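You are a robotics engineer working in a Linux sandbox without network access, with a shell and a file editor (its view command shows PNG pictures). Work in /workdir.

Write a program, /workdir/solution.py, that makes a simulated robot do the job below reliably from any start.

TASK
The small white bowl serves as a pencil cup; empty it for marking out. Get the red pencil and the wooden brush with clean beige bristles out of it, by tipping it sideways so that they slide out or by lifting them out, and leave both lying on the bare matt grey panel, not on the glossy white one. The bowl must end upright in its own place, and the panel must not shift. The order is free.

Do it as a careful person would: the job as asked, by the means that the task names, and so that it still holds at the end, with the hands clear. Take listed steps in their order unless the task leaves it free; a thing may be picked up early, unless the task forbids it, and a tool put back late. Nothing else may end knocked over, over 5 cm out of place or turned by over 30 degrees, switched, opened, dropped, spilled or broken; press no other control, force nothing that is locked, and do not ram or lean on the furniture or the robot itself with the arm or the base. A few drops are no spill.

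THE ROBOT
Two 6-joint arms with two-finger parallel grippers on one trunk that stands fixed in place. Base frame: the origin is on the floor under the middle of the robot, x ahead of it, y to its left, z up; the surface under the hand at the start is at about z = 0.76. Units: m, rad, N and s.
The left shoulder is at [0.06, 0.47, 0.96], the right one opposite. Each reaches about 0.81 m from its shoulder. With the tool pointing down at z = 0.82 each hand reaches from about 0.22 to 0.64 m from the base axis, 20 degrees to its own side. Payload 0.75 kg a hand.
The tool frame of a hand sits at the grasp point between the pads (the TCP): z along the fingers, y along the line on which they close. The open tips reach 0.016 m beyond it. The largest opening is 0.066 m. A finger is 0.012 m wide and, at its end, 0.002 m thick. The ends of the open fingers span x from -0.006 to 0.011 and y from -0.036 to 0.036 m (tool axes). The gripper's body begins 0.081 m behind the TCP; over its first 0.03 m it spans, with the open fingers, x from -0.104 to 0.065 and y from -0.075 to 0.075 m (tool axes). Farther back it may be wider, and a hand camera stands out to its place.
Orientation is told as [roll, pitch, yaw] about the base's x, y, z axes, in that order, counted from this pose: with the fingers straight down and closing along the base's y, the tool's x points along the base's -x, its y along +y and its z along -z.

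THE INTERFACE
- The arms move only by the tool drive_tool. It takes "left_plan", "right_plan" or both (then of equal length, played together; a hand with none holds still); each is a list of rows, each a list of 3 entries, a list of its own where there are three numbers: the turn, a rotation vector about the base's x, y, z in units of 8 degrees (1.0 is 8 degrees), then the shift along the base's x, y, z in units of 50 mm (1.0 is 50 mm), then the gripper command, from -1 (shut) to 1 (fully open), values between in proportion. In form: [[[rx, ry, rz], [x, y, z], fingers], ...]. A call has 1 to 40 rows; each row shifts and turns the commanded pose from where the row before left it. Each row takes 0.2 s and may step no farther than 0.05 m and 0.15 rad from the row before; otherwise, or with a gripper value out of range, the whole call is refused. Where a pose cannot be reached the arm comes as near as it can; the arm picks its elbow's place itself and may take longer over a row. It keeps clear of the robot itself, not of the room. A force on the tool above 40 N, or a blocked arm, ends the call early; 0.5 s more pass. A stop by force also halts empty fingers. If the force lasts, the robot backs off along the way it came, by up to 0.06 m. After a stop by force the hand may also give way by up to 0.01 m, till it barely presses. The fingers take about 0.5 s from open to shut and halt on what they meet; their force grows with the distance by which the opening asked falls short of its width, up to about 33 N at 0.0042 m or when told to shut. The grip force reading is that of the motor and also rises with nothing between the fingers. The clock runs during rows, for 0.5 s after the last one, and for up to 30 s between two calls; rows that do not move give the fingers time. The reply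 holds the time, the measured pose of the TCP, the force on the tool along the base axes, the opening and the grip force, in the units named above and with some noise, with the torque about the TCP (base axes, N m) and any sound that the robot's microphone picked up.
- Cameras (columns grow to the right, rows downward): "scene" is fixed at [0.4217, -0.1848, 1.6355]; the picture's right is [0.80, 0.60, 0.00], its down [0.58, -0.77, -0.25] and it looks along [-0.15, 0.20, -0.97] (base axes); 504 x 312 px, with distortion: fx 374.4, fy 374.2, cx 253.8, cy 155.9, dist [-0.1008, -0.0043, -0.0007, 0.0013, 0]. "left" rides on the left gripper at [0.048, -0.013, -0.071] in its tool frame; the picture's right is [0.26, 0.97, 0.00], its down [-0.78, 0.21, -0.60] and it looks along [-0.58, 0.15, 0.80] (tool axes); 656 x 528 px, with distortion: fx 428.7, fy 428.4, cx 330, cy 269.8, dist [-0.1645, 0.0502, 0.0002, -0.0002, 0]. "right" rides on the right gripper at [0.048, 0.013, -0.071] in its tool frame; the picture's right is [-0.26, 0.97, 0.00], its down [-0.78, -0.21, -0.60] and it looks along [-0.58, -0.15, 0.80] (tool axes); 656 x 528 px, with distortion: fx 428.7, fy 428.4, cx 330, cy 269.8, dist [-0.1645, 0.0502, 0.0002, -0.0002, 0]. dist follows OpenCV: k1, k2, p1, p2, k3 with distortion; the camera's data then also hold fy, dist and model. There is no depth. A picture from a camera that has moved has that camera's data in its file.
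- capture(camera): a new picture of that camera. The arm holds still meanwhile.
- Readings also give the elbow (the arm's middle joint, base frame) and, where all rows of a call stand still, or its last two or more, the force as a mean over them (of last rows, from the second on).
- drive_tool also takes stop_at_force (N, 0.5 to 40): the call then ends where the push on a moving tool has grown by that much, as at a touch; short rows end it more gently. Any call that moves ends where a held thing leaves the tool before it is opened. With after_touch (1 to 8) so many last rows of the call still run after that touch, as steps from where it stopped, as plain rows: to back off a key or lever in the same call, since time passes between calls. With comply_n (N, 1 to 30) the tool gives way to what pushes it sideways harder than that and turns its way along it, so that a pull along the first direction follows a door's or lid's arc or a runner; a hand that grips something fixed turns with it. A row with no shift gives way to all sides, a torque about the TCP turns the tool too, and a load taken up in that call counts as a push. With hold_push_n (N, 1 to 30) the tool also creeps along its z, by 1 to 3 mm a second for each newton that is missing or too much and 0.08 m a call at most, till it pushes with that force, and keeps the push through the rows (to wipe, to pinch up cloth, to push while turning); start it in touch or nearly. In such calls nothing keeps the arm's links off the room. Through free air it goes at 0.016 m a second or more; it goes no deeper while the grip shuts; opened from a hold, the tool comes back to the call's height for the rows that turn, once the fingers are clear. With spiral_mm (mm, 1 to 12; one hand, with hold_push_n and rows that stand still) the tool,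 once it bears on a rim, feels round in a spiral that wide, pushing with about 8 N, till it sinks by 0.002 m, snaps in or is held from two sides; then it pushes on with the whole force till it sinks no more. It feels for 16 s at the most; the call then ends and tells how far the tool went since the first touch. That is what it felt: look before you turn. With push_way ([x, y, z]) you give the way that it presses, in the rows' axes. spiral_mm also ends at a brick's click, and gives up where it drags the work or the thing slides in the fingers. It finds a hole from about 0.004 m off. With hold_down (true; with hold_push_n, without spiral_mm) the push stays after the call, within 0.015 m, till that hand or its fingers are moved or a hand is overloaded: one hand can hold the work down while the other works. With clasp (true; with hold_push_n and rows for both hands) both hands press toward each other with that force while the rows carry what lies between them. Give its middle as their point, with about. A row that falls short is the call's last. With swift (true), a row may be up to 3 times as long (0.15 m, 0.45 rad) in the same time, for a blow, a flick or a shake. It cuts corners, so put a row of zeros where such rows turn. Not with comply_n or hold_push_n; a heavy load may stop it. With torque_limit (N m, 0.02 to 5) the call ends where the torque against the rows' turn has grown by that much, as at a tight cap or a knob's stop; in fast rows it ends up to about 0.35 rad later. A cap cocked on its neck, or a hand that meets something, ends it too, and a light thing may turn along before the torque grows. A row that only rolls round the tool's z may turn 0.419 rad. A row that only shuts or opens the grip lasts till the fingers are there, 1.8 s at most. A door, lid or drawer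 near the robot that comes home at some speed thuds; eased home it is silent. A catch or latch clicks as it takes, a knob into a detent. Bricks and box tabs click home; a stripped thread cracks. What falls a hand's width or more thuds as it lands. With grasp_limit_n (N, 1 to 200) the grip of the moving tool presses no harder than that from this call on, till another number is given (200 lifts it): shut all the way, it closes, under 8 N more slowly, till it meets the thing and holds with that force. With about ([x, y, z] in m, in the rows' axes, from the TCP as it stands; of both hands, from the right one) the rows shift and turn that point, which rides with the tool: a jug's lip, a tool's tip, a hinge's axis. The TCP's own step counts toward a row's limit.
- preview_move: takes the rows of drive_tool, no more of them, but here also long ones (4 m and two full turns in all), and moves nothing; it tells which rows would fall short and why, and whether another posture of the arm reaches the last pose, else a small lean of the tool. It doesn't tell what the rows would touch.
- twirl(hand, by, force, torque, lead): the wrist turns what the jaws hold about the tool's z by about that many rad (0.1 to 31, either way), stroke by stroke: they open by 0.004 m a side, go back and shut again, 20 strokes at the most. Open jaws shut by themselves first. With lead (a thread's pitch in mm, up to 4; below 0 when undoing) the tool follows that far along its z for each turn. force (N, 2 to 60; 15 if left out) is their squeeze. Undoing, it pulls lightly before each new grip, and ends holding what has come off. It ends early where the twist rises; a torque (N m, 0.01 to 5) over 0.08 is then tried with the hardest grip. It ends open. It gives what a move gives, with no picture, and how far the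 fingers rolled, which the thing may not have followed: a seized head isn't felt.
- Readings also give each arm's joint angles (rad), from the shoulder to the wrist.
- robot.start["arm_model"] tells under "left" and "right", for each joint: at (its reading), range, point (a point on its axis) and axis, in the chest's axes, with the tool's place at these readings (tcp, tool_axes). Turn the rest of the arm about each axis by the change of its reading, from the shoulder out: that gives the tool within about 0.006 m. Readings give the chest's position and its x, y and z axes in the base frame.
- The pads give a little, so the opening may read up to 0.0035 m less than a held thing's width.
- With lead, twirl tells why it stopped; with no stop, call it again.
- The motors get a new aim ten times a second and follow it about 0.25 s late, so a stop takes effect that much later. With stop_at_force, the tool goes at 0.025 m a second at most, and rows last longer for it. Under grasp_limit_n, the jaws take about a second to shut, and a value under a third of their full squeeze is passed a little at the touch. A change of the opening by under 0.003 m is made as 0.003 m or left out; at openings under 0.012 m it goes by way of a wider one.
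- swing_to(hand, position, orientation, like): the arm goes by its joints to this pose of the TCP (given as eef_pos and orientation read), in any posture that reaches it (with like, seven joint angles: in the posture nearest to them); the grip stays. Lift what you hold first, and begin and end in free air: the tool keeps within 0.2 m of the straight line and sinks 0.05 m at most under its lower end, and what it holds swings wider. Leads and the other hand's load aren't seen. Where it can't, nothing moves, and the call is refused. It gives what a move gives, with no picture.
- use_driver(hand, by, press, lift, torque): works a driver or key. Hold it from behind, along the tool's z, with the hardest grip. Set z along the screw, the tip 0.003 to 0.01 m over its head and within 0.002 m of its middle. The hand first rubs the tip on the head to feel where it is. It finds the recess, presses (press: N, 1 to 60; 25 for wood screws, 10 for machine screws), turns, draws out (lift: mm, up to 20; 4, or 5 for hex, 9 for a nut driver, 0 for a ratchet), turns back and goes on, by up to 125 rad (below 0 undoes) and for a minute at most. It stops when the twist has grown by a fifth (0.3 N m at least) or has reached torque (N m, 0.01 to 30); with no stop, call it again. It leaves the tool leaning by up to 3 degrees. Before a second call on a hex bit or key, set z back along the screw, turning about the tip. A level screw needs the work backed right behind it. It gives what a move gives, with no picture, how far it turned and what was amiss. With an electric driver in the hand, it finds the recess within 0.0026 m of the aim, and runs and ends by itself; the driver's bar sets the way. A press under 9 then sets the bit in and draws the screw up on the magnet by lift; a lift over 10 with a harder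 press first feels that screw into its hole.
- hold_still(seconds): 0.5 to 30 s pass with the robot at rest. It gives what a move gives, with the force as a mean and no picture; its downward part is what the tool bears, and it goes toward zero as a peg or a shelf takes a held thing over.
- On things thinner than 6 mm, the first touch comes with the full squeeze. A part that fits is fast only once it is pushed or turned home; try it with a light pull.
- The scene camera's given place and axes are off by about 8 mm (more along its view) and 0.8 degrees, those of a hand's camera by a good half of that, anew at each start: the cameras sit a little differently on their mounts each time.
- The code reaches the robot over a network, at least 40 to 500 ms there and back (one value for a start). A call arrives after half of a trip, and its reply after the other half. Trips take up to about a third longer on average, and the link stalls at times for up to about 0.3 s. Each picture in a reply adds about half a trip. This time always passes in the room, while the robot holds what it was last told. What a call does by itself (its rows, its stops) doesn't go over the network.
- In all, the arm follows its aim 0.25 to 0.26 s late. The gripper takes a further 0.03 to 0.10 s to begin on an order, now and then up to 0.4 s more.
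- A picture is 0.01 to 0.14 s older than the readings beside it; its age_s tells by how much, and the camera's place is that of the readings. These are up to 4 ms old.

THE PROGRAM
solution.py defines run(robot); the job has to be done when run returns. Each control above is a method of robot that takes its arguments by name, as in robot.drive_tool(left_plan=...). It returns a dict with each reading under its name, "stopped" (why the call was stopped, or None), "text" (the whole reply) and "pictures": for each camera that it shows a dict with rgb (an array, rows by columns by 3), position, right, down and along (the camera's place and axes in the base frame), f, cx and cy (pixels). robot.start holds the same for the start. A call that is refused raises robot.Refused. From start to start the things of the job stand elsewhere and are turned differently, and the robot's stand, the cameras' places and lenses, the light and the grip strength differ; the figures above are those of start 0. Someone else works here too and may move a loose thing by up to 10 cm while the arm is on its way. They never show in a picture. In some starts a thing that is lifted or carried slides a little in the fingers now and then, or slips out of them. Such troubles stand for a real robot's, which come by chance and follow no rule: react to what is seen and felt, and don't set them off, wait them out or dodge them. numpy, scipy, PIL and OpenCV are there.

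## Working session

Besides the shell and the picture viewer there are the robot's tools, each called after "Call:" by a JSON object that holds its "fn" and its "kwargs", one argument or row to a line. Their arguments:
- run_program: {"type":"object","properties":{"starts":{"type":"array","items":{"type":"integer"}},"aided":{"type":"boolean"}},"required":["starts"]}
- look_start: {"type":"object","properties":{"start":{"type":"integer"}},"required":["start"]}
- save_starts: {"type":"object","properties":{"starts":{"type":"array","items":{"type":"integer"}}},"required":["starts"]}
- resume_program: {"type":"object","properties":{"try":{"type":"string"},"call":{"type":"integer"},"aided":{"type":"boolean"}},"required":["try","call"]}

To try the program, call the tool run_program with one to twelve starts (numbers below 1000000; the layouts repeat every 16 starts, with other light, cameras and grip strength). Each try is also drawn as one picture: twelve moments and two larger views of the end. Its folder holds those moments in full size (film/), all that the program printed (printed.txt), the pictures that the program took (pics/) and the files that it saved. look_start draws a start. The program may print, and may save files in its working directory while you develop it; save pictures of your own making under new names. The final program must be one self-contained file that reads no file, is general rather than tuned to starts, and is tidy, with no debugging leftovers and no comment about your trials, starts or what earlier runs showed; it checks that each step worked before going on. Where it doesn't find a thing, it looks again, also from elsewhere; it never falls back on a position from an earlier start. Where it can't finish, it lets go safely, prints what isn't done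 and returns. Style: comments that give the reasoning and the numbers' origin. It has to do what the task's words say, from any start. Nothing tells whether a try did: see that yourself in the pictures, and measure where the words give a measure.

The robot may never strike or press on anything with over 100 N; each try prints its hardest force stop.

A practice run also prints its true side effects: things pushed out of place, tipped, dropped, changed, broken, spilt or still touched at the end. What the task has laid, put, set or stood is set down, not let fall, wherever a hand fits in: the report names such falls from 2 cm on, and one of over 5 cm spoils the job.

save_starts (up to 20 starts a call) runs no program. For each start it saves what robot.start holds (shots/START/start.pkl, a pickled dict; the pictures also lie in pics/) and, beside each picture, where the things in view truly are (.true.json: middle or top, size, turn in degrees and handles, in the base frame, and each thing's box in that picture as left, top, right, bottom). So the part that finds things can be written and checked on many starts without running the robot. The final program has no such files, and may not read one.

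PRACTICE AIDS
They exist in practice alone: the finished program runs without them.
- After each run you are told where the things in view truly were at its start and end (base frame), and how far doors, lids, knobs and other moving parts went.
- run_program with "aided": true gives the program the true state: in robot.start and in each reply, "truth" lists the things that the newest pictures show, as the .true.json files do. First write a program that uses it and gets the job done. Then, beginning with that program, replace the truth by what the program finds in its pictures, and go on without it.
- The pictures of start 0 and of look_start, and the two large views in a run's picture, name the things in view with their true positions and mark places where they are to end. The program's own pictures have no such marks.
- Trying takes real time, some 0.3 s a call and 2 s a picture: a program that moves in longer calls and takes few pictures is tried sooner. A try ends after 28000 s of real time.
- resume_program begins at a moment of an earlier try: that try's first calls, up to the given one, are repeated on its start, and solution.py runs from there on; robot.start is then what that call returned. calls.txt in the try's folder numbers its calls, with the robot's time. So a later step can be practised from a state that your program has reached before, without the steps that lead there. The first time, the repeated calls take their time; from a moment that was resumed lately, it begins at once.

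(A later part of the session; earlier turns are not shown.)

View /workdir/view/e47.png

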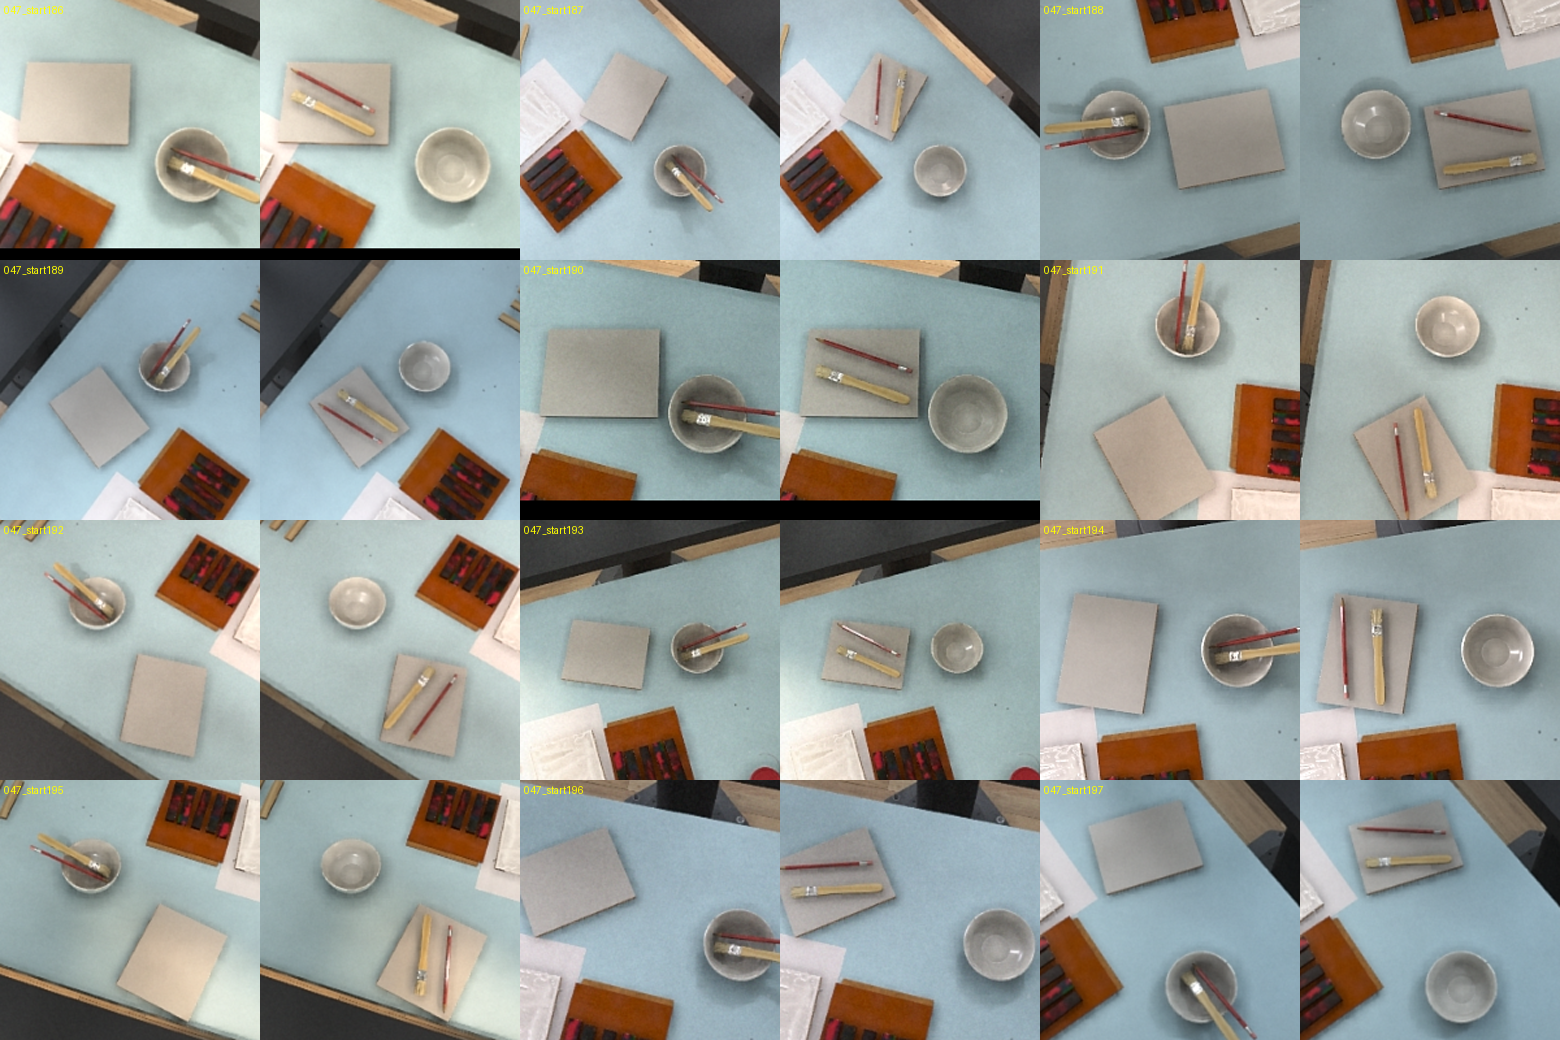

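View /workdir/runs/047_start197/film.png

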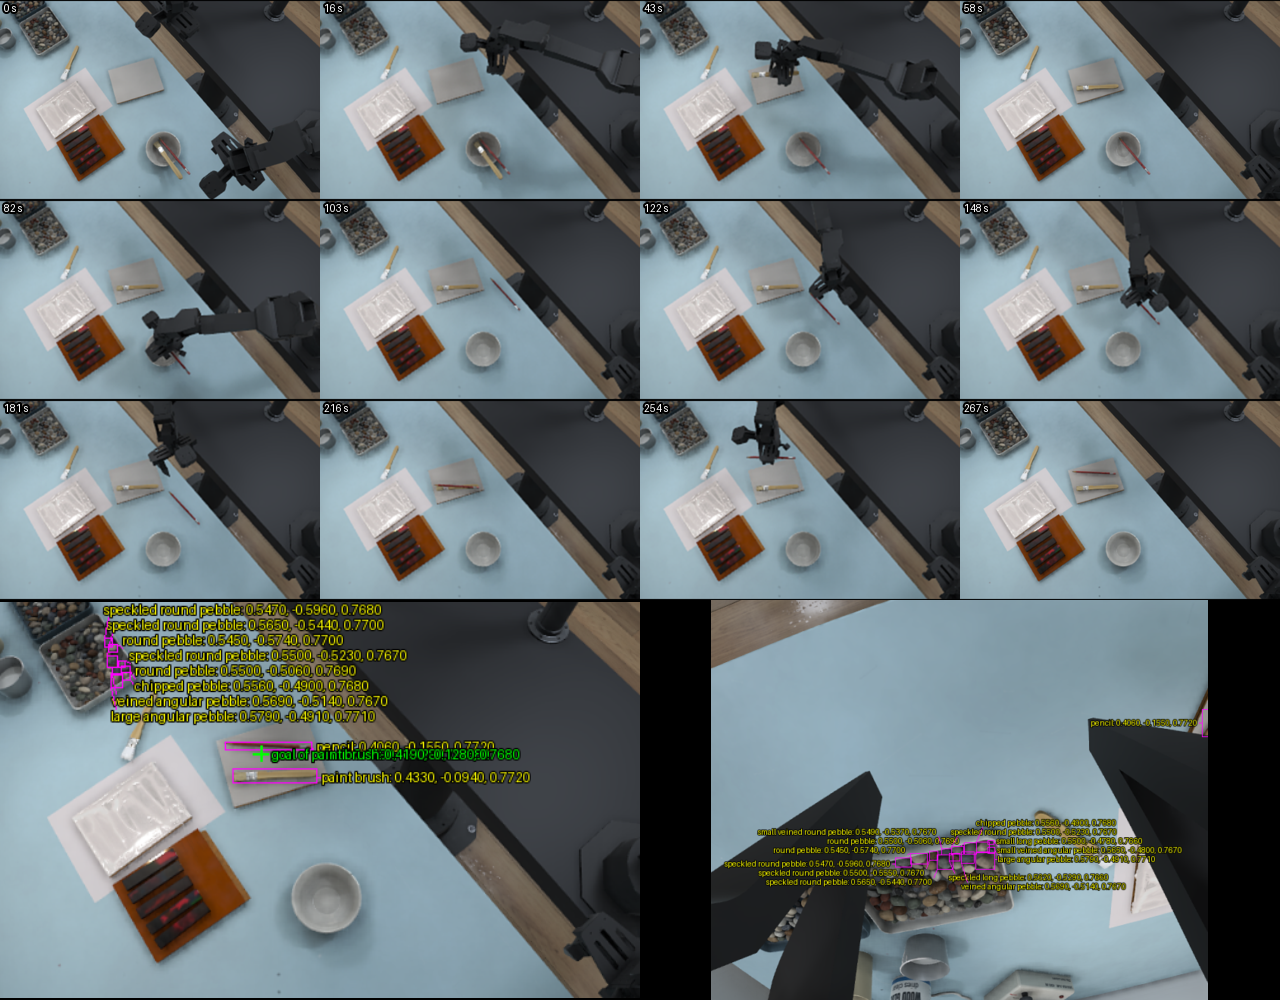

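```bash
cd /workdir && ls runs/047_start197/pics | tr '\n' ' ' | sed 's/[0-9]*_[a-z]*.json //g'; echo; ls runs/047_start197/film; cat src/c_arm.py
```

```text
000_left.png 000_right.png 000_scene.png 006_scene.png 009_left.png 011_left.png 014_left.png 016_left.png 018_left.png 021_left.png 023_left.png 043_scene.png 046_left.png 048_left.png 051_left.png 053_left.png 055_left.png 058_left.png 078_scene.png 081_right.png 083_right.png 086_right.png 088_right.png 090_right.png 092_right.png 095_right.png 098_scene.png 100_right.png 103_right.png 105_right.png 107_right.png 109_right.png 111_right.png 121_scene.png 123_right.png 126_right.png 128_right.png 130_right.png 134_right.png 136_right.png 156_scene.png 158_right.png 162_right.png 164_right.png 166_right.png 168_right.png 171_right.png 173_right.png 192_scene.png 
00_0s.png
01_16s.png
02_43s.png
03_58s.png
04_82s.png
05_103s.png
06_122s.png
07_148s.png
08_181s.png
09_216s.png
10_254s.png
11_267s.png
# ---------------------------------------------------------------------------- moving

JOINTS = [0, 1, 3, 4, 5, 6]  # the third of the seven readings is a fixed joint
# A joint rests off its command by its sag under the arm's weight, and trails it by its friction
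# in the way that it last turned. At the shoulder a reversal makes 0.045 rad, or 2 cm at the hand.
SAG = np.array([0.0, 0.0275, 0.006, 0.001, 0.001, -0.001])
FRICTION = np.array([0.0025, 0.0225, 0.007, 0.003, 0.003, 0.005])


class Arm:
    """One arm with its gripper and camera.

    Poses given to and taken from it are true ones as far as is known: `error` holds the shift and
    the turn about the TCP by which the hand lies off its readings, as found from the panel.
    """

    def __init__(self, robot, side):
        self.robot, self.side = robot, side
        start = robot.start
        model, chest = start["arm_model"][side], np.array(start["chest position"])
        self.zero = np.array(model["at"])[JOINTS]
        self.limits = np.array(model["range"])[JOINTS]
        self.pivots = np.array(model["point"])[JOINTS] + chest
        self.hinges = unit(np.array(model["axis"])[JOINTS])
        self.zero_tcp = np.array(model["tcp"]) + chest
        self.zero_axes = Rotation.from_matrix(np.array(model["tool_axes"]).T).as_matrix()
        self.shoulder, elbow, wrist = self.pivots[[1, 2, 4]]
        self.links = np.linalg.norm([elbow - self.shoulder, wrist - elbow, self.zero_tcp - wrist], axis=1)
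        # The elbow stays bent by 0.45 rad: a straighter arm no longer follows small steps.
        self.span = self.links[:2].sum() * np.cos(0.45 / 2)

        self.error, self.levelled = np.zeros(6), False
        self.opening = FULL_OPENING
        self.read(start)
        self.command = self.read_tcp, self.read_axes
        self.in_step = False  # is the robot's own command known exactly?
        self.sag, self.way = SAG, np.ones(6)

        camera = Picture(start["pictures"][side])
        self.mount = (camera.place - self.read_tcp) @ self.read_axes
        self.mount_axes = self.read_axes.T @ camera.axes
        self.mount_shift = np.zeros(3)
        self.finger_mask = camera.hidden

    def read(self, reply):
        self.joints = np.array(reply[self.side + "_joint angles"])[JOINTS]
        self.read_tcp = np.array(reply[self.side + "_eef_pos"])
        self.read_axes = Rotation.from_euler("xyz", reply[self.side + "_orientation"]).as_matrix() @ FINGERS_DOWN
        self.grip_width = reply[self.side + "_grip_width"]
        self.lift = reply[self.side + "_force"][2]

    @property
    def tcp(self):
        return self.read_tcp + self.error[:3]

    @property
    def axes(self):
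        return turn(self.error[3:]) @ self.read_axes

    @property
    def holding(self):
        """Shut fingers read 4 mm or more on the pencil, and next to nothing when empty."""
        return self.opening == 0 and self.grip_width > 0.0025

    @property
    def bears(self):
        """Whether the fingertips press on something. Friction alone reads up to 7 N upward on the way down."""
        return self.lift > 7.2

    def forward(self, joints):
        """TCP, tool axes and Jacobian at these joint angles."""
        rotation, shift, hinges, pivots = np.eye(3), np.zeros(3), [], []
        for hinge, pivot, angle in zip(self.hinges, self.pivots, joints - self.zero):
            hinges.append(rotation @ hinge)
            pivots.append(rotation @ pivot + shift)
            step = turn(hinge * angle)
            rotation, shift = rotation @ step, shift + rotation @ (pivot - step @ pivot)
        tcp = rotation @ self.zero_tcp + shift
        return tcp, rotation @ self.zero_axes, np.hstack([np.cross(hinges, tcp - pivots), hinges]).T

    def inverse(self, tcp, axes, joints):
        """Joint angles for a pose, in the posture of the given ones."""
        for _ in range(60):
            at, turned, jacobian = self.forward(joints)
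            miss = np.r_[tcp - at, turn_vector(axes @ turned.T)]
            if np.abs(miss).max() < 2e-5:
                return joints
            step = np.linalg.solve(jacobian.T @ jacobian + 1e-5 * np.eye(6), jacobian.T @ miss)
            joints = np.clip(joints + step / max(1.0, np.abs(step).max() / 0.2), *self.limits.T)
        raise Setback(f"the {self.side} arm cannot reach {np.round(tcp, 2)}")

    def as_read(self, tcp, axes):
        return tcp - self.error[:3], turn(-self.error[3:]) @ axes

    def wrist(self, tcp, axes):
        """The wrist's place, from the shoulder, for one pose or many."""
        tcp, axes = self.as_read(tcp, axes)
        return tcp - self.links[2] * axes[..., 2] - self.shoulder

    def twist(self, tcp, axes):
        """Splits a pose's turn into the fingers' lean from the vertical and the roll about them,
        counted from the arm's own direction, as the last joint counts it."""
        wrist = self.wrist(tcp, axes)
        x, z = axes[..., 0], axes[..., 2]
        upright_x = x - (z - UP) * (-x[..., 2:] / (1 - z[..., 2:]))
        roll = wrap(np.arctan2(-upright_x[..., 1], -upright_x[..., 0]) - np.arctan2(wrist[..., 1], wrist[..., 0]))
        return z[..., :2], roll

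    def reaches(self, tcp, axes, spare=0.0):
        """Whether the arm takes these poses well: not stretched, folded or near a singular wrist."""
        wrist = self.wrist(tcp, axes)
        distance = np.linalg.norm(wrist, axis=-1)
        slope = np.arcsin(wrist[..., 2] / distance) - np.arccos(np.minimum(distance / self.links[:2].sum(), 1))
        forearm = unit(wrist * [1, 1, 0]) * np.cos(slope)[..., None] + UP * np.sin(slope)[..., None]
        bend = (forearm * axes[..., 2]).sum(axis=-1)
        return ((0.27 < distance) & (distance < self.span - spare) & (-0.4 < bend) & (bend < 0.88)
                & (np.abs(self.twist(tcp, axes)[1]) < 2.6))

    def within_reach(self, tcp, axes):
        """The TCP, drawn level toward the shoulder as far as the arm's length demands."""
        wrist = self.wrist(tcp, axes)
        excess = np.linalg.norm(wrist[:2]) - np.sqrt(max(self.span ** 2 - wrist[2] ** 2, 0.0))
        return tcp - max(excess, 0.0) * unit(wrist * [1, 1, 0])

    def path(self, start, goal, pace):
        """Poses along a straight line. The hand turns the way round that its last joint allows."""
        (lean0, roll0), (lean1, roll1) = self.twist(*start), self.twist(*goal)
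        yaw0, yaw1 = (roll + np.arctan2(*self.wrist(*pose)[1::-1]) for roll, pose in ((roll0, start), (roll1, goal)))
        angle = abs(yaw1 - yaw0) + np.linalg.norm(lean1 - lean0)
        count = int(max(np.linalg.norm(goal[0] - start[0]) / pace, angle / (5 * pace))) + 1
        for share in np.arange(1, count + 1) / count:
            lean = lean0 + share * (lean1 - lean0)
            tilt = turn(np.array([lean[1], -lean[0], 0.0]) / np.sinc(np.arcsin(np.linalg.norm(lean)) / np.pi))
            yaw = yaw0 + share * (yaw1 - yaw0)
            yield start[0] + share * (goal[0] - start[0]), tilt @ turn(yaw * UP) @ FINGERS_DOWN

    def move(self, *poses, pace=0.022, fine=False):
        """Goes through the poses, by `pace` per row, with each joint's sag and friction added to the
        command. A fine move is a short one, for which the sag just measured still holds."""
        rows, joints, before = [], self.joints, self.joints
        sag, way, command = self.sag if fine else SAG, self.way, self.command
        for start, goal in zip(((self.tcp, self.axes),) + poses, poses):
            for pose in self.path(start, goal, pace):
                stations = [joints, self.inverse(*self.as_read(*pose), joints)]
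                joints = stations[1]
                turning = np.abs(joints - before) > 0.003  # less is within the encoders' steps
                shoulder, way = way[1], np.where(turning, np.sign(joints - before), way)
                before = np.where(turning, joints, before)
                # The shoulder takes up its slack in a row of its own, or the other joints would run ahead.
                for station in stations[int(way[1] == shoulder):]:
                    aim = self.forward(station - sag + way * FRICTION)[:2]
                    rows += self.rows(command, aim)
                    command = aim
        self.drive(rows + 2 * fine * self.rows(command, command))
        self.command, self.way, self.sag = command, way, sag + self.joints - joints

    def approach(self, tcp, axes, direction, stops, feel=False):
        """Comes down to a pose along a direction, halting at these distances before it. Each leg makes
        up for what the last one left over. The shoulder does not reverse, as that would spoil it;
        the hand rather leans a trifle: a degree counts as a millimetre.
        With `feel` it ends early if the fingertips meet a top, instead of pressing on it."""
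        weights = np.array([1.0, 1.0, 1.0, 0.06, 0.06, 0.06])
        for distance in stops:
            goal, goal_axes = self.as_read(tcp - distance * direction, axes)
            joints = self.joints
            for _ in range(3):
                at, turned, jacobian = self.forward(joints)
                miss = np.r_[goal - at, turn_vector(goal_axes @ turned.T)] + jacobian @ (joints - self.joints)
                joints = self.joints + lsq_linear(np.vstack([jacobian * weights[:, None], 0.005 * np.eye(6)]),
                                                  np.r_[miss * weights, np.zeros(6)], ([-1, 0, -1, -1, -1, -1], 1)).x
            at, turned, _ = self.forward(joints)
            self.move((at + self.error[:3], turn(self.error[3:]) @ turned), pace=0.008, fine=True)
            if feel and distance < stops[0] and self.bears:
                note("felt", distance, (goal - self.read_tcp) @ direction, self.lift)
                break

    def rows(self, start, goal):
        rotation, shift = turn_vector(goal[1] @ start[1].T), goal[0] - start[0]
        count = int(max(np.linalg.norm(rotation) / 0.145, np.linalg.norm(shift) / 0.048)) + 1
        return [[(rotation / count / np.radians(8)).tolist(), (shift / count / 0.05).tolist(),
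                 2 * self.opening / FULL_OPENING - 1]] * count

    def drive(self, rows):
        for first in range(0, len(rows), 40):
            reply = self.robot.drive_tool(**{self.side + "_plan": rows[first:first + 40]})
            self.read(reply)
            if reply["stopped"]:
                # A stop leaves the command about where the hand is.
                self.command, self.in_step = (self.read_tcp, self.read_axes), False
                self.sag = self.way * FRICTION
                raise Setback(f"the {self.side} arm stopped: {reply['stopped']}")

    def grip(self, opening):
        self.opening = opening
        self.drive(self.rows(self.command, self.command))

    def park(self):
        """Ahead of its own shoulder and high up, the hand is clear of the work and of the scene camera's
        view. Rows only add to a command that is not told; a swing to the same place makes it known."""
        place = self.shoulder + [0.25, 0.0, 0.04]
        if np.linalg.norm(self.read_tcp - place) > 0.04 or self.opening < FULL_OPENING:
            self.opening = FULL_OPENING
            self.move((place + self.error[:3], turn(self.error[3:]) @ FINGERS_DOWN), pace=0.03)
        if not self.in_step:
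            reply = self.robot.swing_to(hand=self.side, position=place.tolist(), orientation=[0.0, 0.0, 0.0],
                                        like=np.insert(self.joints, 2, 0.0).tolist())
            self.read(reply)
            self.command, self.in_step = (place, FINGERS_DOWN), not reply["stopped"]

    def rise(self, height):
        if self.tcp[2] < height:
            self.move((self.within_reach(np.r_[self.tcp[:2], height], self.axes), self.axes))

    def sink_and_open(self):
        """Lets go of a thing without a plan: straight down, till it touches or is just over the panel's height.
        Friction alone changes the force reading by 15 N or more as the arm sets off, hence the high stop."""
        low = np.r_[self.command[0][:2], PANEL_Z + TIP_REACH + 0.015], self.command[1]
        reply = self.robot.drive_tool(**{self.side + "_plan": self.rows(self.command, low)}, stop_at_force=25)
        self.read(reply)
        self.command, self.in_step = (self.read_tcp, self.read_axes), False
        self.grip(self.grip_width + 0.01)

    def look(self):
        """A picture from the wide open hand, with the best estimate of the camera's true pose."""
        picture = Picture(self.robot.capture(camera=self.side)["pictures"][self.side])
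        self.read_axes = picture.axes @ self.mount_axes.T
        self.read_tcp = picture.place - self.read_axes @ self.mount
        # Only the fingers are dark in every picture; shadows and dark things behind them drop out.
        self.finger_mask = self.finger_mask & picture.hidden
        picture.hidden &= ndimage.binary_dilation(self.finger_mask, iterations=8)
        self.align_camera(picture)
        picture.tcp = self.tcp
        picture.place = self.tcp + self.axes @ (self.mount + self.mount_shift)
        picture.axes = self.axes @ self.mount_axes
        return picture

    def align_camera(self, picture):
        """The camera sits up to a centimetre off its given place. The two fingertips' corners are
        known points of the hand, so their pixels tell by how much."""
        corners = np.array([[TIP_HALF_WIDTH, side * FULL_OPENING / 2, TIP_REACH] for side in (-1, 1)])

        def pixels(points, shift=0.0):
            return picture.project(self.read_tcp + (points - shift) @ self.read_axes.T)

        rows, columns = np.nonzero(ndimage.binary_opening(self.finger_mask, iterations=2))
        dark, seen = np.c_[columns, rows], []
        for corner in corners:
            expected = pixels(corner)
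            outward = unit(pixels(corner + [0.001, -0.001 * np.sign(corner[1]), 0.0]) - expected)
            near = dark[np.linalg.norm(dark - expected, axis=1) < 90]
            if len(near) < 100:
                return
            seen.append(near[np.argsort(near @ outward)[-3:]].mean(axis=0) + 1.5 * outward)
        fit = least_squares(lambda shift: (pixels(corners, shift) - seen).ravel(), np.zeros(3), x_scale=0.01)
        if np.abs(fit.fun).max() < 5 and np.linalg.norm(fit.x) < 0.025:
            self.mount_shift = fit.x


# ---------------------------------------------------------------------------- measuring

def shifted_rays(picture, rays, error):
    """A hand camera's place and rays if the hand lay off by `error` (shift, turn about the TCP)."""
    rotation = turn(error[3:])
    return picture.tcp + error[:3] + rotation @ (picture.place - picture.tcp), rays @ rotation.T


def measure_panel(arm, picture, guess):
    """Fits the panel to its edges in a hand's picture, or returns None. As the panel is level and its
    size known, the edges also tell the hand's true height and lean, which go into arm.error."""
    found = find_panel(picture, guess)
    if found is None:
        return None
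    # The unknowns' likely sizes: the panel's shift and yaw, then the hand's height and lean.
    # Readings are off by millimetres and degrees at first, and then drift a little with posture.
    sizes = np.r_[0.01, 0.01, 0.06, [0.002, 0.012, 0.012] if arm.levelled else [0.006, 0.06, 0.06]]

    def unpack(x):
        return Panel(found.middle + [x[0], x[1], 0.0], found.yaw + x[2]), np.r_[0.0, 0.0, x[3:], 0.0]

    def misses(x, rays):
        panel, error = unpack(x)
        place, rays = shifted_rays(picture, rays, error)
        ranges = (PANEL_Z - place[2]) / rays[:, 2]
        return panel.margin(place + rays * ranges[:, None]) / ranges * picture.lens[0, 0]

    x, rays = np.zeros(6), panel_edge_rays(picture, found, 0.014)
    if len(rays) < 20:
        return None
    for pixels in (10.0, 3.0, 1.0):
        # Edge points far off the outline (a thing lying across it, a shadow) lose their weight.
        x = least_squares(lambda x: np.r_[0.7 * np.arcsinh(misses(x, rays) / pixels), x / sizes], x, x_scale=0.01).x
    if (np.abs(misses(x, rays)) < 2).sum() < max(20, 0.5 * len(rays)):
        return None
    panel, error = unpack(x)
    arm.error[2] += error[2]
    arm.error[3:] = turn_vector(turn(error[3:]) @ turn(arm.error[3:]))
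    return panel


def measure_stick(seen, guess):
    """Fits a stick to its sightings from several places of one hand. Depth comes from the parallax
    and from the paint's known length. The result holds for the hand as it stood at the last one.
    Returns the stick and the misfit, which is large if it has moved between the pictures."""
    kind, pictures = guess.kind, [sighting.picture for sighting in seen]
    yaw, rise = np.arctan2(guess.axis[1], guess.axis[0]), np.arcsin(guess.axis[2])
    rays = [unit(sighting.ends - sighting.picture.place) for sighting in seen]
    # The unknowns count in their likely sizes: the stick's shift, yaw and rise, the arm's yaw, and the
    # drift of the hand's error up to the next picture. That error of some 0.05 rad turns with the hand.
    sizes = [[0.03, 0.03, 0.02, 0.2, 0.3, 0.05]]
    for this, then in zip(pictures, pictures[1:]):
        way, angle = np.linalg.norm(then.tcp - this.tcp), np.linalg.norm(turn_vector(this.axes.T @ then.axes))
        sizes.append(np.repeat([0.0003 + 0.008 * way + 0.005 * angle, 0.001 + 0.03 * way + 0.03 * angle], 3))

    def unpack(x):
        (*shift, swing, tilt, arm_yaw), *drifts = x.reshape(-1, 6) * sizes
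        errors = np.cumsum([np.zeros(6)] + drifts[::-1], axis=0)[::-1]
        errors[:, :3] += np.cross(arm_yaw * UP, [picture.tcp - pictures[-1].tcp for picture in pictures])
        return Stick(kind, guess.middle + shift, heading(yaw + swing, rise + tilt)), errors

    def misses(x):
        (stick, errors), result = unpack(x), [x]
        for sighting, pair, error in zip(seen, rays, errors):
            place, pair = shifted_rays(sighting.picture, pair, error)
            gap = place - stick.middle
            for ray, whole, paint, outward in zip(pair, sighting.whole, kind.paint, (-1, 1)):
                cosine = ray @ stick.axis
                sine = np.sqrt(1 - cosine ** 2)
                beyond = (gap @ stick.axis - cosine * (gap @ ray)) / sine - paint * sine
                # Seen aslant, the paint's far end shows by its upper edge, and the handle's butt by its lower.
                edge = 1.0 if outward * cosine > 0 else -0.5 if kind is BRUSH and outward > 0 else 0.0
                beyond -= 0.5 * kind.thickness * cosine * edge
                # The centre line is seen to 0.4 mm; an end to 2 mm, but now and then it is far off.
                beside = gap @ np.cross(ray, stick.axis) / sine
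                result.append([beside / 0.0004, whole * 1.5 * np.arcsinh(beyond / 0.002)])
        return np.concatenate(result)

    fit = least_squares(misses, np.zeros(6 * len(seen)))
    # A shift along its length shows only in the last picture's two ends, so here these count in full.
    last_ends = np.abs(np.sinh(fit.fun[[-3, -1]] / 1.5))
    return unpack(fit.x)[0], max(np.sqrt(2 * fit.cost), *last_ends)
```

```bash
cd /workdir && cat src/e_job.py
```

```text
# ---------------------------------------------------------------------------- the job

ROUNDS = 20  # two moves do the job; the rest are for hand-overs, slips and things that were moved


def viewpoint(arm, target, yaw, distance, aside=0.0):
    """A pose, as upright and as near this yaw as the arm allows, from which its camera sees the
    target midway between the fingertips, or that far aside."""
    sight = unit(TIP_REACH * UP - arm.mount)
    outward = unit((target - arm.shoulder) * [1, 1, 0])
    options = product(np.radians(np.arange(-180, 180, 15)), np.radians(np.arange(-20, 41, 5)))
    for swing, lean in sorted(options, key=lambda option: abs(option[0]) + 2 * abs(option[1])):
        axes = turn(lean * np.cross(outward, UP)) @ turn((yaw + swing) * UP) @ FINGERS_DOWN
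        tcp = target - axes @ (arm.mount + distance * sight + [0.0, aside, 0.0])
        back = -axes @ sight
        tcp = tcp + back * max(CLEAR_Z + 0.015 - tcp[2], 0.0) / back[2]  # the tips stay over all things
        if arm.reaches(tcp, axes, spare=0.005):
            return tcp, axes
    raise Setback(f"the {arm.side} hand cannot look at {np.round(target, 2)}")


def yaw_of(hold, stick):
    """The hand's yaw when it holds the stick at this place."""
    axes = hold.pose(stick.middle, stick.axis)[1]
    return np.arctan2(-axes[0, 1], axes[1, 1])


def inspect_panel(arm, bench, yaw):
    """Measures the panel with this hand, which also tells how the hand truly stands."""
    panel = bench.panel
    for _ in range(1 if arm.levelled else 2):
        arm.move(viewpoint(arm, panel.middle, yaw, 0.29))
        panel = measure_panel(arm, arm.look(), panel)
        if panel is None:
            raise Setback("the hand does not see the panel where it was")
        arm.levelled = True
    note("panel", panel, arm.error)
    return bench.aligned(panel)


def inspect_sticks(arm, bench, kind, yaw):
    """Measures the stick and what is near it. The first picture centres it between the fingers;
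    two more, 6 cm apart, give its height. Returns the bench and each stick's sightings."""
    sticks, bowls = dict(bench.sticks), []
    seen = {each: [] for each, stick in sticks.items() if sticks[kind].distance(stick.line()).min() < 0.06}
    for distance, aside in ((0.24, 0.0), (0.20, -0.03), (0.20, 0.03)):
        arm.move(viewpoint(arm, sticks[kind].middle, yaw, distance, aside))
        picture = arm.look()
        for each in seen:
            sighting = sight_stick(picture, sticks[each])
            if sighting:
                seen[each].append(sighting)
                sticks[each], _ = measure_stick(seen[each], bench.sticks[each])
            elif each is kind:
                raise Setback(f"the hand does not see the {kind.name} where it was")
        bowls.append(find_bowl(picture, bench.bowl))
    middles = [bowl.middle for bowl in bowls if bowl] or [bench.bowl.middle]
    note("bowls", middles)
    return replace(bench, sticks=sticks, bowl=Bowl(np.mean(middles, axis=0))), seen


def close_in(hold, bench, seen):
    """Measures the stick twice more with the hand turned as it will grip, since the hand's error
    changes by up to a centimetre with its posture. Ends straight before the grasp."""
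    arm, stick = hold.arm, bench.sticks[hold.stick.kind]
    tcp, axes = hold.pose(stick.middle, stick.axis)
    offsets = np.array([[0.0, 0.025 * np.sign(arm.mount[1]), -0.075], [0.0, 0.0, -0.035]])
    # The fingers stay wide open for these looks, so beside the bowl they are taken from farther back.
    while min(clearance(hold, tcp + axes @ offset, axes, bench, FULL_OPENING) for offset in offsets) < 0.002:
        offsets[:, 2] -= 0.01
    for offset in offsets:
        tcp, axes = hold.pose(stick.middle, stick.axis)
        arm.move((arm.within_reach(tcp + axes @ offset, axes), axes), pace=0.015)
        sighting = sight_stick(arm.look(), stick)
        if sighting is None:
            raise Setback(f"the {stick.kind.name} is no longer under the hand")
        seen = seen + [sighting]
        stick, misfit = measure_stick(seen, bench.sticks[stick.kind])
        note("close fit", stick, misfit, [sighting], offset)
        if misfit > 10:  # it counts in standard errors, and is about 3 for a stick at rest
            raise Setback(f"the {stick.kind.name} has moved")
    return stick


def ease_off(arm):
    """Fingers that bear on the top would scrape over it as they open or shut, or drag the panel along.
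    The least step upward that the shoulder follows takes the load off."""
    if arm.bears:
        arm.move((arm.tcp + 0.0025 * UP, arm.axes), fine=True)
        note("eased", arm.tcp)


def take(hold, stick):
    """Grips the stick, and returns the hold as it turned out."""
    arm = hold.arm
    tcp, axes = hold.pose(stick.middle, stick.axis)
    arm.grip(hold.opening)
    arm.approach(tcp, axes, axes[:, 2], (0.02, 0.006, 0.0), feel=lies_flat(stick))
    note("at grasp", np.r_[(arm.tcp - tcp) @ axes, turn_vector(axes.T @ arm.axes)])
    if lies_flat(stick):
        ease_off(arm)
    arm.grip(0.0)
    note("grip", arm.grip_width)
    if not arm.holding:
        raise Setback(f"the fingers missed the {stick.kind.name}")
    if arm.grip_width > stick.kind.gripped + 0.003:
        arm.grip(arm.grip_width + PLAY)
        raise Setback(f"the fingers caught more than the {stick.kind.name}")
    middle = (stick.middle - arm.tcp) @ arm.axes * [1, 0, 1]  # the fingers have centred it
    return replace(hold, stick=Stick(stick.kind, middle, unit(stick.axis @ arm.axes * [1, 0, 1])))


def carry(hold, spot):
    """Up till the stick is out of the bowl, then level and over to above the spot. It goes so high that the
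    stick clears the rim by a centimetre even if it swings in the fingers and sinks by as much again.
    An end that hung into the bowl would drag that along unfelt."""
    arm = hold.arm
    stick = hold.placed(arm.tcp, arm.axes)
    lift = UP * max(RIM_Z + 0.015 - stick.line(2)[:, 2].min(), 0.0)
    lift += 0.025 * stick.axis[2] * stick.axis  # its lower end draws back from the bowl's wall
    arm.move((arm.within_reach(arm.tcp + lift, arm.axes), arm.axes), pace=0.012, fine=True)
    length, angle = hold.swing
    height = RIM_Z + 0.02 + length * np.sin(angle)
    poses = [hold.pose(np.r_[place.middle[:2], height], unit(place.axis * [1, 1, 0])) for place in (stick, spot)]
    arm.move(*[(arm.within_reach(tcp, axes), axes) for tcp, axes in poses], pace=0.018)
    if not arm.holding:
        raise Setback(f"the {stick.kind.name} has slipped out")


def lay(hold, spot, floor):
    """Sets the stick down. The fingertips stay 4 mm over the floor, or they might drag the panel,
    and up to 7 mm if the hand leans, since its height was measured with it upright."""
    arm = hold.arm
    tcp, axes = hold.pose(spot.middle, spot.axis)
    tips = tcp + gripper_points(0.01)[0] @ axes.T
    tcp = tcp + UP * max(floor + 0.004 + 0.005 * np.linalg.norm(axes[:2, 2]) - tips[:, 2].min(), 0.0)
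    # The hand comes down on an arc about the longer end's place. If the stick has swung, that end
    # lands first and stays put while the stick turns level, so it does not shove the panel.
    (length, angle), toward = hold.swing, -np.sign(hold.place) * spot.axis
    arc = [tcp + length * (np.sin(a) * UP + (1 - np.cos(a)) * toward) for a in np.arange(0.3, angle + 0.15, 0.3)]
    arm.move(*[(arm.within_reach(point, axes), axes) for point in arc[::-1]], pace=0.015)
    arm.approach(tcp, axes, -UP, (0.015, 0.005, 0.0))
    note("at release", arm.tcp - tcp, hold.placed(arm.tcp, arm.axes))
    if not arm.holding:
        raise Setback(f"the {spot.kind.name} has slipped out")
    ease_off(arm)
    arm.grip(hold.opening)
    arm.move((arm.within_reach(arm.tcp - 0.03 * axes[:, 2], axes), axes), pace=0.01, fine=True)


class Job:
    """Surveys the bench and moves one stick at a time, till both are seen lying on the panel."""

    def __init__(self, robot):
        self.robot = robot
        self.troubles = (Setback, robot.Refused, ValueError)  # the last is a fit that breaks down
        self.arms = [Arm(robot, side) for side in ("left", "right")]
        self.pending = list(KINDS)
        self.scene_shift = np.zeros(3)
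        self.known = {}    # each thing as it was last seen or put
        self.laid = {}     # what a hand has set down on the panel, and where; not what fell there
        self.taken = None  # the last hold, and the place that its stick came from
        self.failed = []   # the planned holds that came to nothing
        self.places = []   # of the bowl and the panel, each time that the fixed camera has shown both

    def park(self):
        for arm in self.arms:
            arm.rise(CLEAR_Z + 0.04)
        for arm in self.arms:
            arm.park()

    def nearer(self, place):
        return min(self.arms, key=lambda arm: np.linalg.norm(place - arm.shoulder))

    def overview(self, place):
        """A picture of a place from above, by the nearer hand."""
        arm = self.nearer(place)
        next(other for other in self.arms if other is not arm).park()
        arm.move(viewpoint(arm, np.r_[place[:2], TABLE_Z], 0.0, 0.36))
        return arm.look()

    def seek(self, name, find, *near):
        """Has the hands look for a thing that the scene camera does not show: where it was last, at these
        other things, and then all over the bench. Returns what `find` makes of a picture, or None."""
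        likely = [thing.middle for thing in (self.known.get(name), *near) if thing]
        # The views overlap by a stick's length, so that one of them shows it whole.
        sweep = [np.array([x, y, TABLE_Z]) for y, x in product(np.linspace(0.30, -0.30, 6), (0.30, 0.48))]
        for place in likely + sweep:
            with suppress(Setback):
                thing = find(self.overview(place))
                note("seek", getattr(name, "name", name), place, thing)
                if thing and thing.apart(place) > 0.08:
                    # Seen aslant, it is off by up to 7 cm for the hand's unknown lean.
                    thing = find(self.overview(thing.middle))
                    note("again", thing)
                if thing:
                    return thing
        return None

    def survey(self):
        """Finds the bowl, the panel and the sticks, as far as any camera shows them."""
        self.park()
        view = Picture(self.robot.capture(camera="scene")["pictures"]["scene"]).shifted(self.scene_shift)
        bowl, panel = find_bowl(view), find_panel(view)
        if bowl and panel:
            self.places.append(np.array([bowl.middle, panel.middle]) - self.scene_shift)
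            found = {kind: find_stick(view, kind, bowl, panel) for kind in KINDS}
        else:
            # The scene camera is blinded or blocked. A hand's view of the mat between the arms stands in for it.
            bowl, panel, found = bowl or self.seek("bowl", find_bowl), panel or self.seek("panel", find_panel), {}
            if not (bowl and panel):
                raise Setback("the bowl or the grey panel is not in sight")
            view = self.overview(np.array([0.33, 0.01, TABLE_Z]))
        for kind in KINDS:
            found[kind] = found.get(kind) or self.seek(
                kind, lambda picture: find_stick(anchored(picture, bowl, panel), kind, bowl, panel), bowl, panel)
        self.park()
        sticks = {kind: stick for kind, stick in found.items() if stick}
        self.known.update(sticks, bowl=bowl, panel=panel)
        note("survey", panel, bowl.middle, *sticks.values())
        return Bench(view, panel, bowl, sticks)

    def second_look(self, bench, kind):
        """The bench with a stick on the panel measured from close by, if the nearer hand can do that."""
        arm, yaw = self.nearer(bench.panel.middle), wrap(np.arctan2(*bench.sticks[kind].axis[1::-1]), np.pi)
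        with suppress(Setback):
            bench, _ = inspect_sticks(arm, inspect_panel(arm, bench, yaw), kind, yaw)
        note("second look", bench.panel, bench.sticks[kind])
        self.park()
        return bench

    def take_stock(self):
        """Surveys the bench. A stick is done if it was set down by hand and is now seen
        on the panel, and not across the other."""
        bench = self.survey()
        for kind, stick in bench.sticks.items():
            # Glare can hide half of the paint from afar, and then a stick only seems to jut over the edge.
            if kind in self.laid and bench.panel.margin(stick.middle) > 0 and not lies_on(stick, bench.panel):
                bench = self.second_look(bench, kind)
        done = [kind for kind, stick in bench.sticks.items()
                if kind in self.laid and lies_on(stick, bench.panel)
                and all(other.distance(stick.line(50)).min() > 0 for other in bench.others(kind))]
        self.pending = [kind for kind in KINDS if kind not in done]
        return bench

    def choose(self, bench, kinds, arms):
        """The best next move of one of these kinds with one of these arms."""
        plans = [plan_move(bench.sticks[kind], bench, arm, self.arms, self.failed)
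                 for kind, arm in product(kinds, arms)]
        if not any(plans):
            raise Setback("what is left is out of sight, out of reach or has no room for the fingers")
        return min(filter(None, plans), key=lambda plan: plan.cost)

    def move_one(self, survey, kinds):
        """Plans a move from the survey, plans it anew from the hand's own measurements, and makes it."""
        plan = self.choose(survey, kinds, self.arms)
        note("plan", plan)
        kind, arm = plan.hold.stick.kind, plan.hold.arm
        try:
            bench = inspect_panel(arm, survey, yaw_of(plan.hold, plan.spot))
            if self.places:
                # Later plans profit from what the hand tells of the scene camera's error, which is under 4 cm.
                self.scene_shift = np.clip(bench.panel.middle - self.places[-1][1], -0.04, 0.04)
            bench, seen = inspect_sticks(arm, bench, kind, yaw_of(plan.hold, bench.sticks[kind]))
            measured = [each for each in kinds if len(seen.get(each, ())) == len(seen[kind])]
            plan = self.choose(bench, measured, [arm])
            note("plan", plan)
            self.follow(plan, bench, seen[plan.hold.stick.kind])
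        except self.troubles:
            self.failed.append(plan.hold)
            raise

    def follow(self, plan, bench, seen):
        """Takes the stick, carries it and sets it down; each step raises a Setback if it fails."""
        stick = close_in(plan.hold, bench, seen)
        self.laid.pop(stick.kind, None)
        hold = take(plan.hold, stick)
        self.taken, self.known[stick.kind] = (hold, stick), plan.spot
        carry(hold, plan.spot)
        lay(hold, plan.spot, bench.floor(plan.spot.middle))
        if plan.final:
            self.laid[stick.kind] = plan.spot

    def let_go(self):
        """Puts back what a hand still holds after a setback, or failing that lowers it where it is."""
        for arm in self.arms:
            if arm.holding and self.taken:
                hold, origin = self.taken
                with suppress(*self.troubles):
                    carry(hold, origin)
                    lay(hold, origin.shifted(0.004 * UP), TABLE_Z)
            if arm.holding:
                arm.sink_and_open()
        self.taken = None

    def round(self):
        """Surveys the bench, and moves one stick if any is left."""
        survey = self.take_stock()
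        # One that was laid and is now covered cannot be taken, but it is still in the way.
        bench = replace(survey, sticks={**self.laid, **survey.sticks})
        # One that is done is moved again only if it leaves no room for the other.
        crowded = any(not len(panel_spots(kind, bench, self.arms[0])[0]) for kind in self.pending)
        if self.pending:
            self.move_one(bench, [kind for kind in survey.sticks if kind in self.pending or crowded])

    def run(self):
        for _ in range(ROUNDS):
            try:
                self.let_go()
                self.round()
            except self.troubles as trouble:
                print("Setback:", trouble)
                note("SETBACK", repr(trouble))
            if not self.pending:
                break
        else:
            with suppress(*self.troubles):
                self.let_go()
                self.take_stock()
        self.report()

    def report(self):
        for kind in KINDS:
            print(f"The {kind.name} {'is NOT seen lying' if kind in self.pending else 'lies'} on the grey panel.")
        if self.places:
            for name, shift in zip(("bowl", "panel"), np.linalg.norm(self.places[-1] - self.places[0], axis=1)):
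                if shift > 0.012:  # six cells of the survey's maps, well beyond their noise
                    print(f"The {name} is NOT in its place, but {shift:.2f} m from it.")


def run(robot):
    Job(robot).run()
```

```bash
cd /workdir && sed -n 76,100p runs/047_start197/calls.txt; cat dev/build.sh dev/final.sh; python - <<'E'
from PIL import Image, ImageDraw
W=Image.new('RGB',(1512,528+468))
for j,k in enumerate(('109_right','111_right')):
    im=Image.open(f'runs/047_start197/pics/{k}.png').convert('RGB')
    W.paste(im,(j*756,0))
for j,k in enumerate(('pics/098_scene.png','film/07_148s.png')):
    im=Image.open(f'runs/047_start197/{k}').convert('RGB').resize((756,468),Image.LANCZOS)
    W.paste(im,(j*756,528))
W.save('view/s197.png')
E
```

```text
76 122.4 s drive_tool
77 122.5 s capture
78 124.3 s drive_tool
79 128.5 s drive_tool
80 128.6 s capture
81 135.2 s drive_tool
82 135.3 s capture
83 140.4 s drive_tool
84 140.4 s capture
85 141.7 s drive_tool
86 141.8 s capture
87 143.6 s drive_tool
88 143.6 s capture
89 145.5 s drive_tool
90 145.6 s capture
91 146.9 s drive_tool
92 146.9 s capture
93 148.2 s drive_tool
94 149.8 s drive_tool
95 151.2 s drive_tool
96 152.4 s drive_tool
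97 154.3 s drive_tool
98 158.7 s drive_tool
99 159.6 s swing_to
100 159.6 s capture
#!/bin/bash
cd /workdir
cat src/a_head.py src/b_see.py src/c_arm.py src/d_plan.py src/e_job.py dev/spy.py > solution.py
python -m py_compile solution.py
#!/bin/bash
cd /workdir
cat src/a_head.py src/b_see.py src/c_arm.py src/d_plan.py src/e_job.py | grep -v -E '^\s*note\(' > solution.py
python -m py_compile solution.py
```

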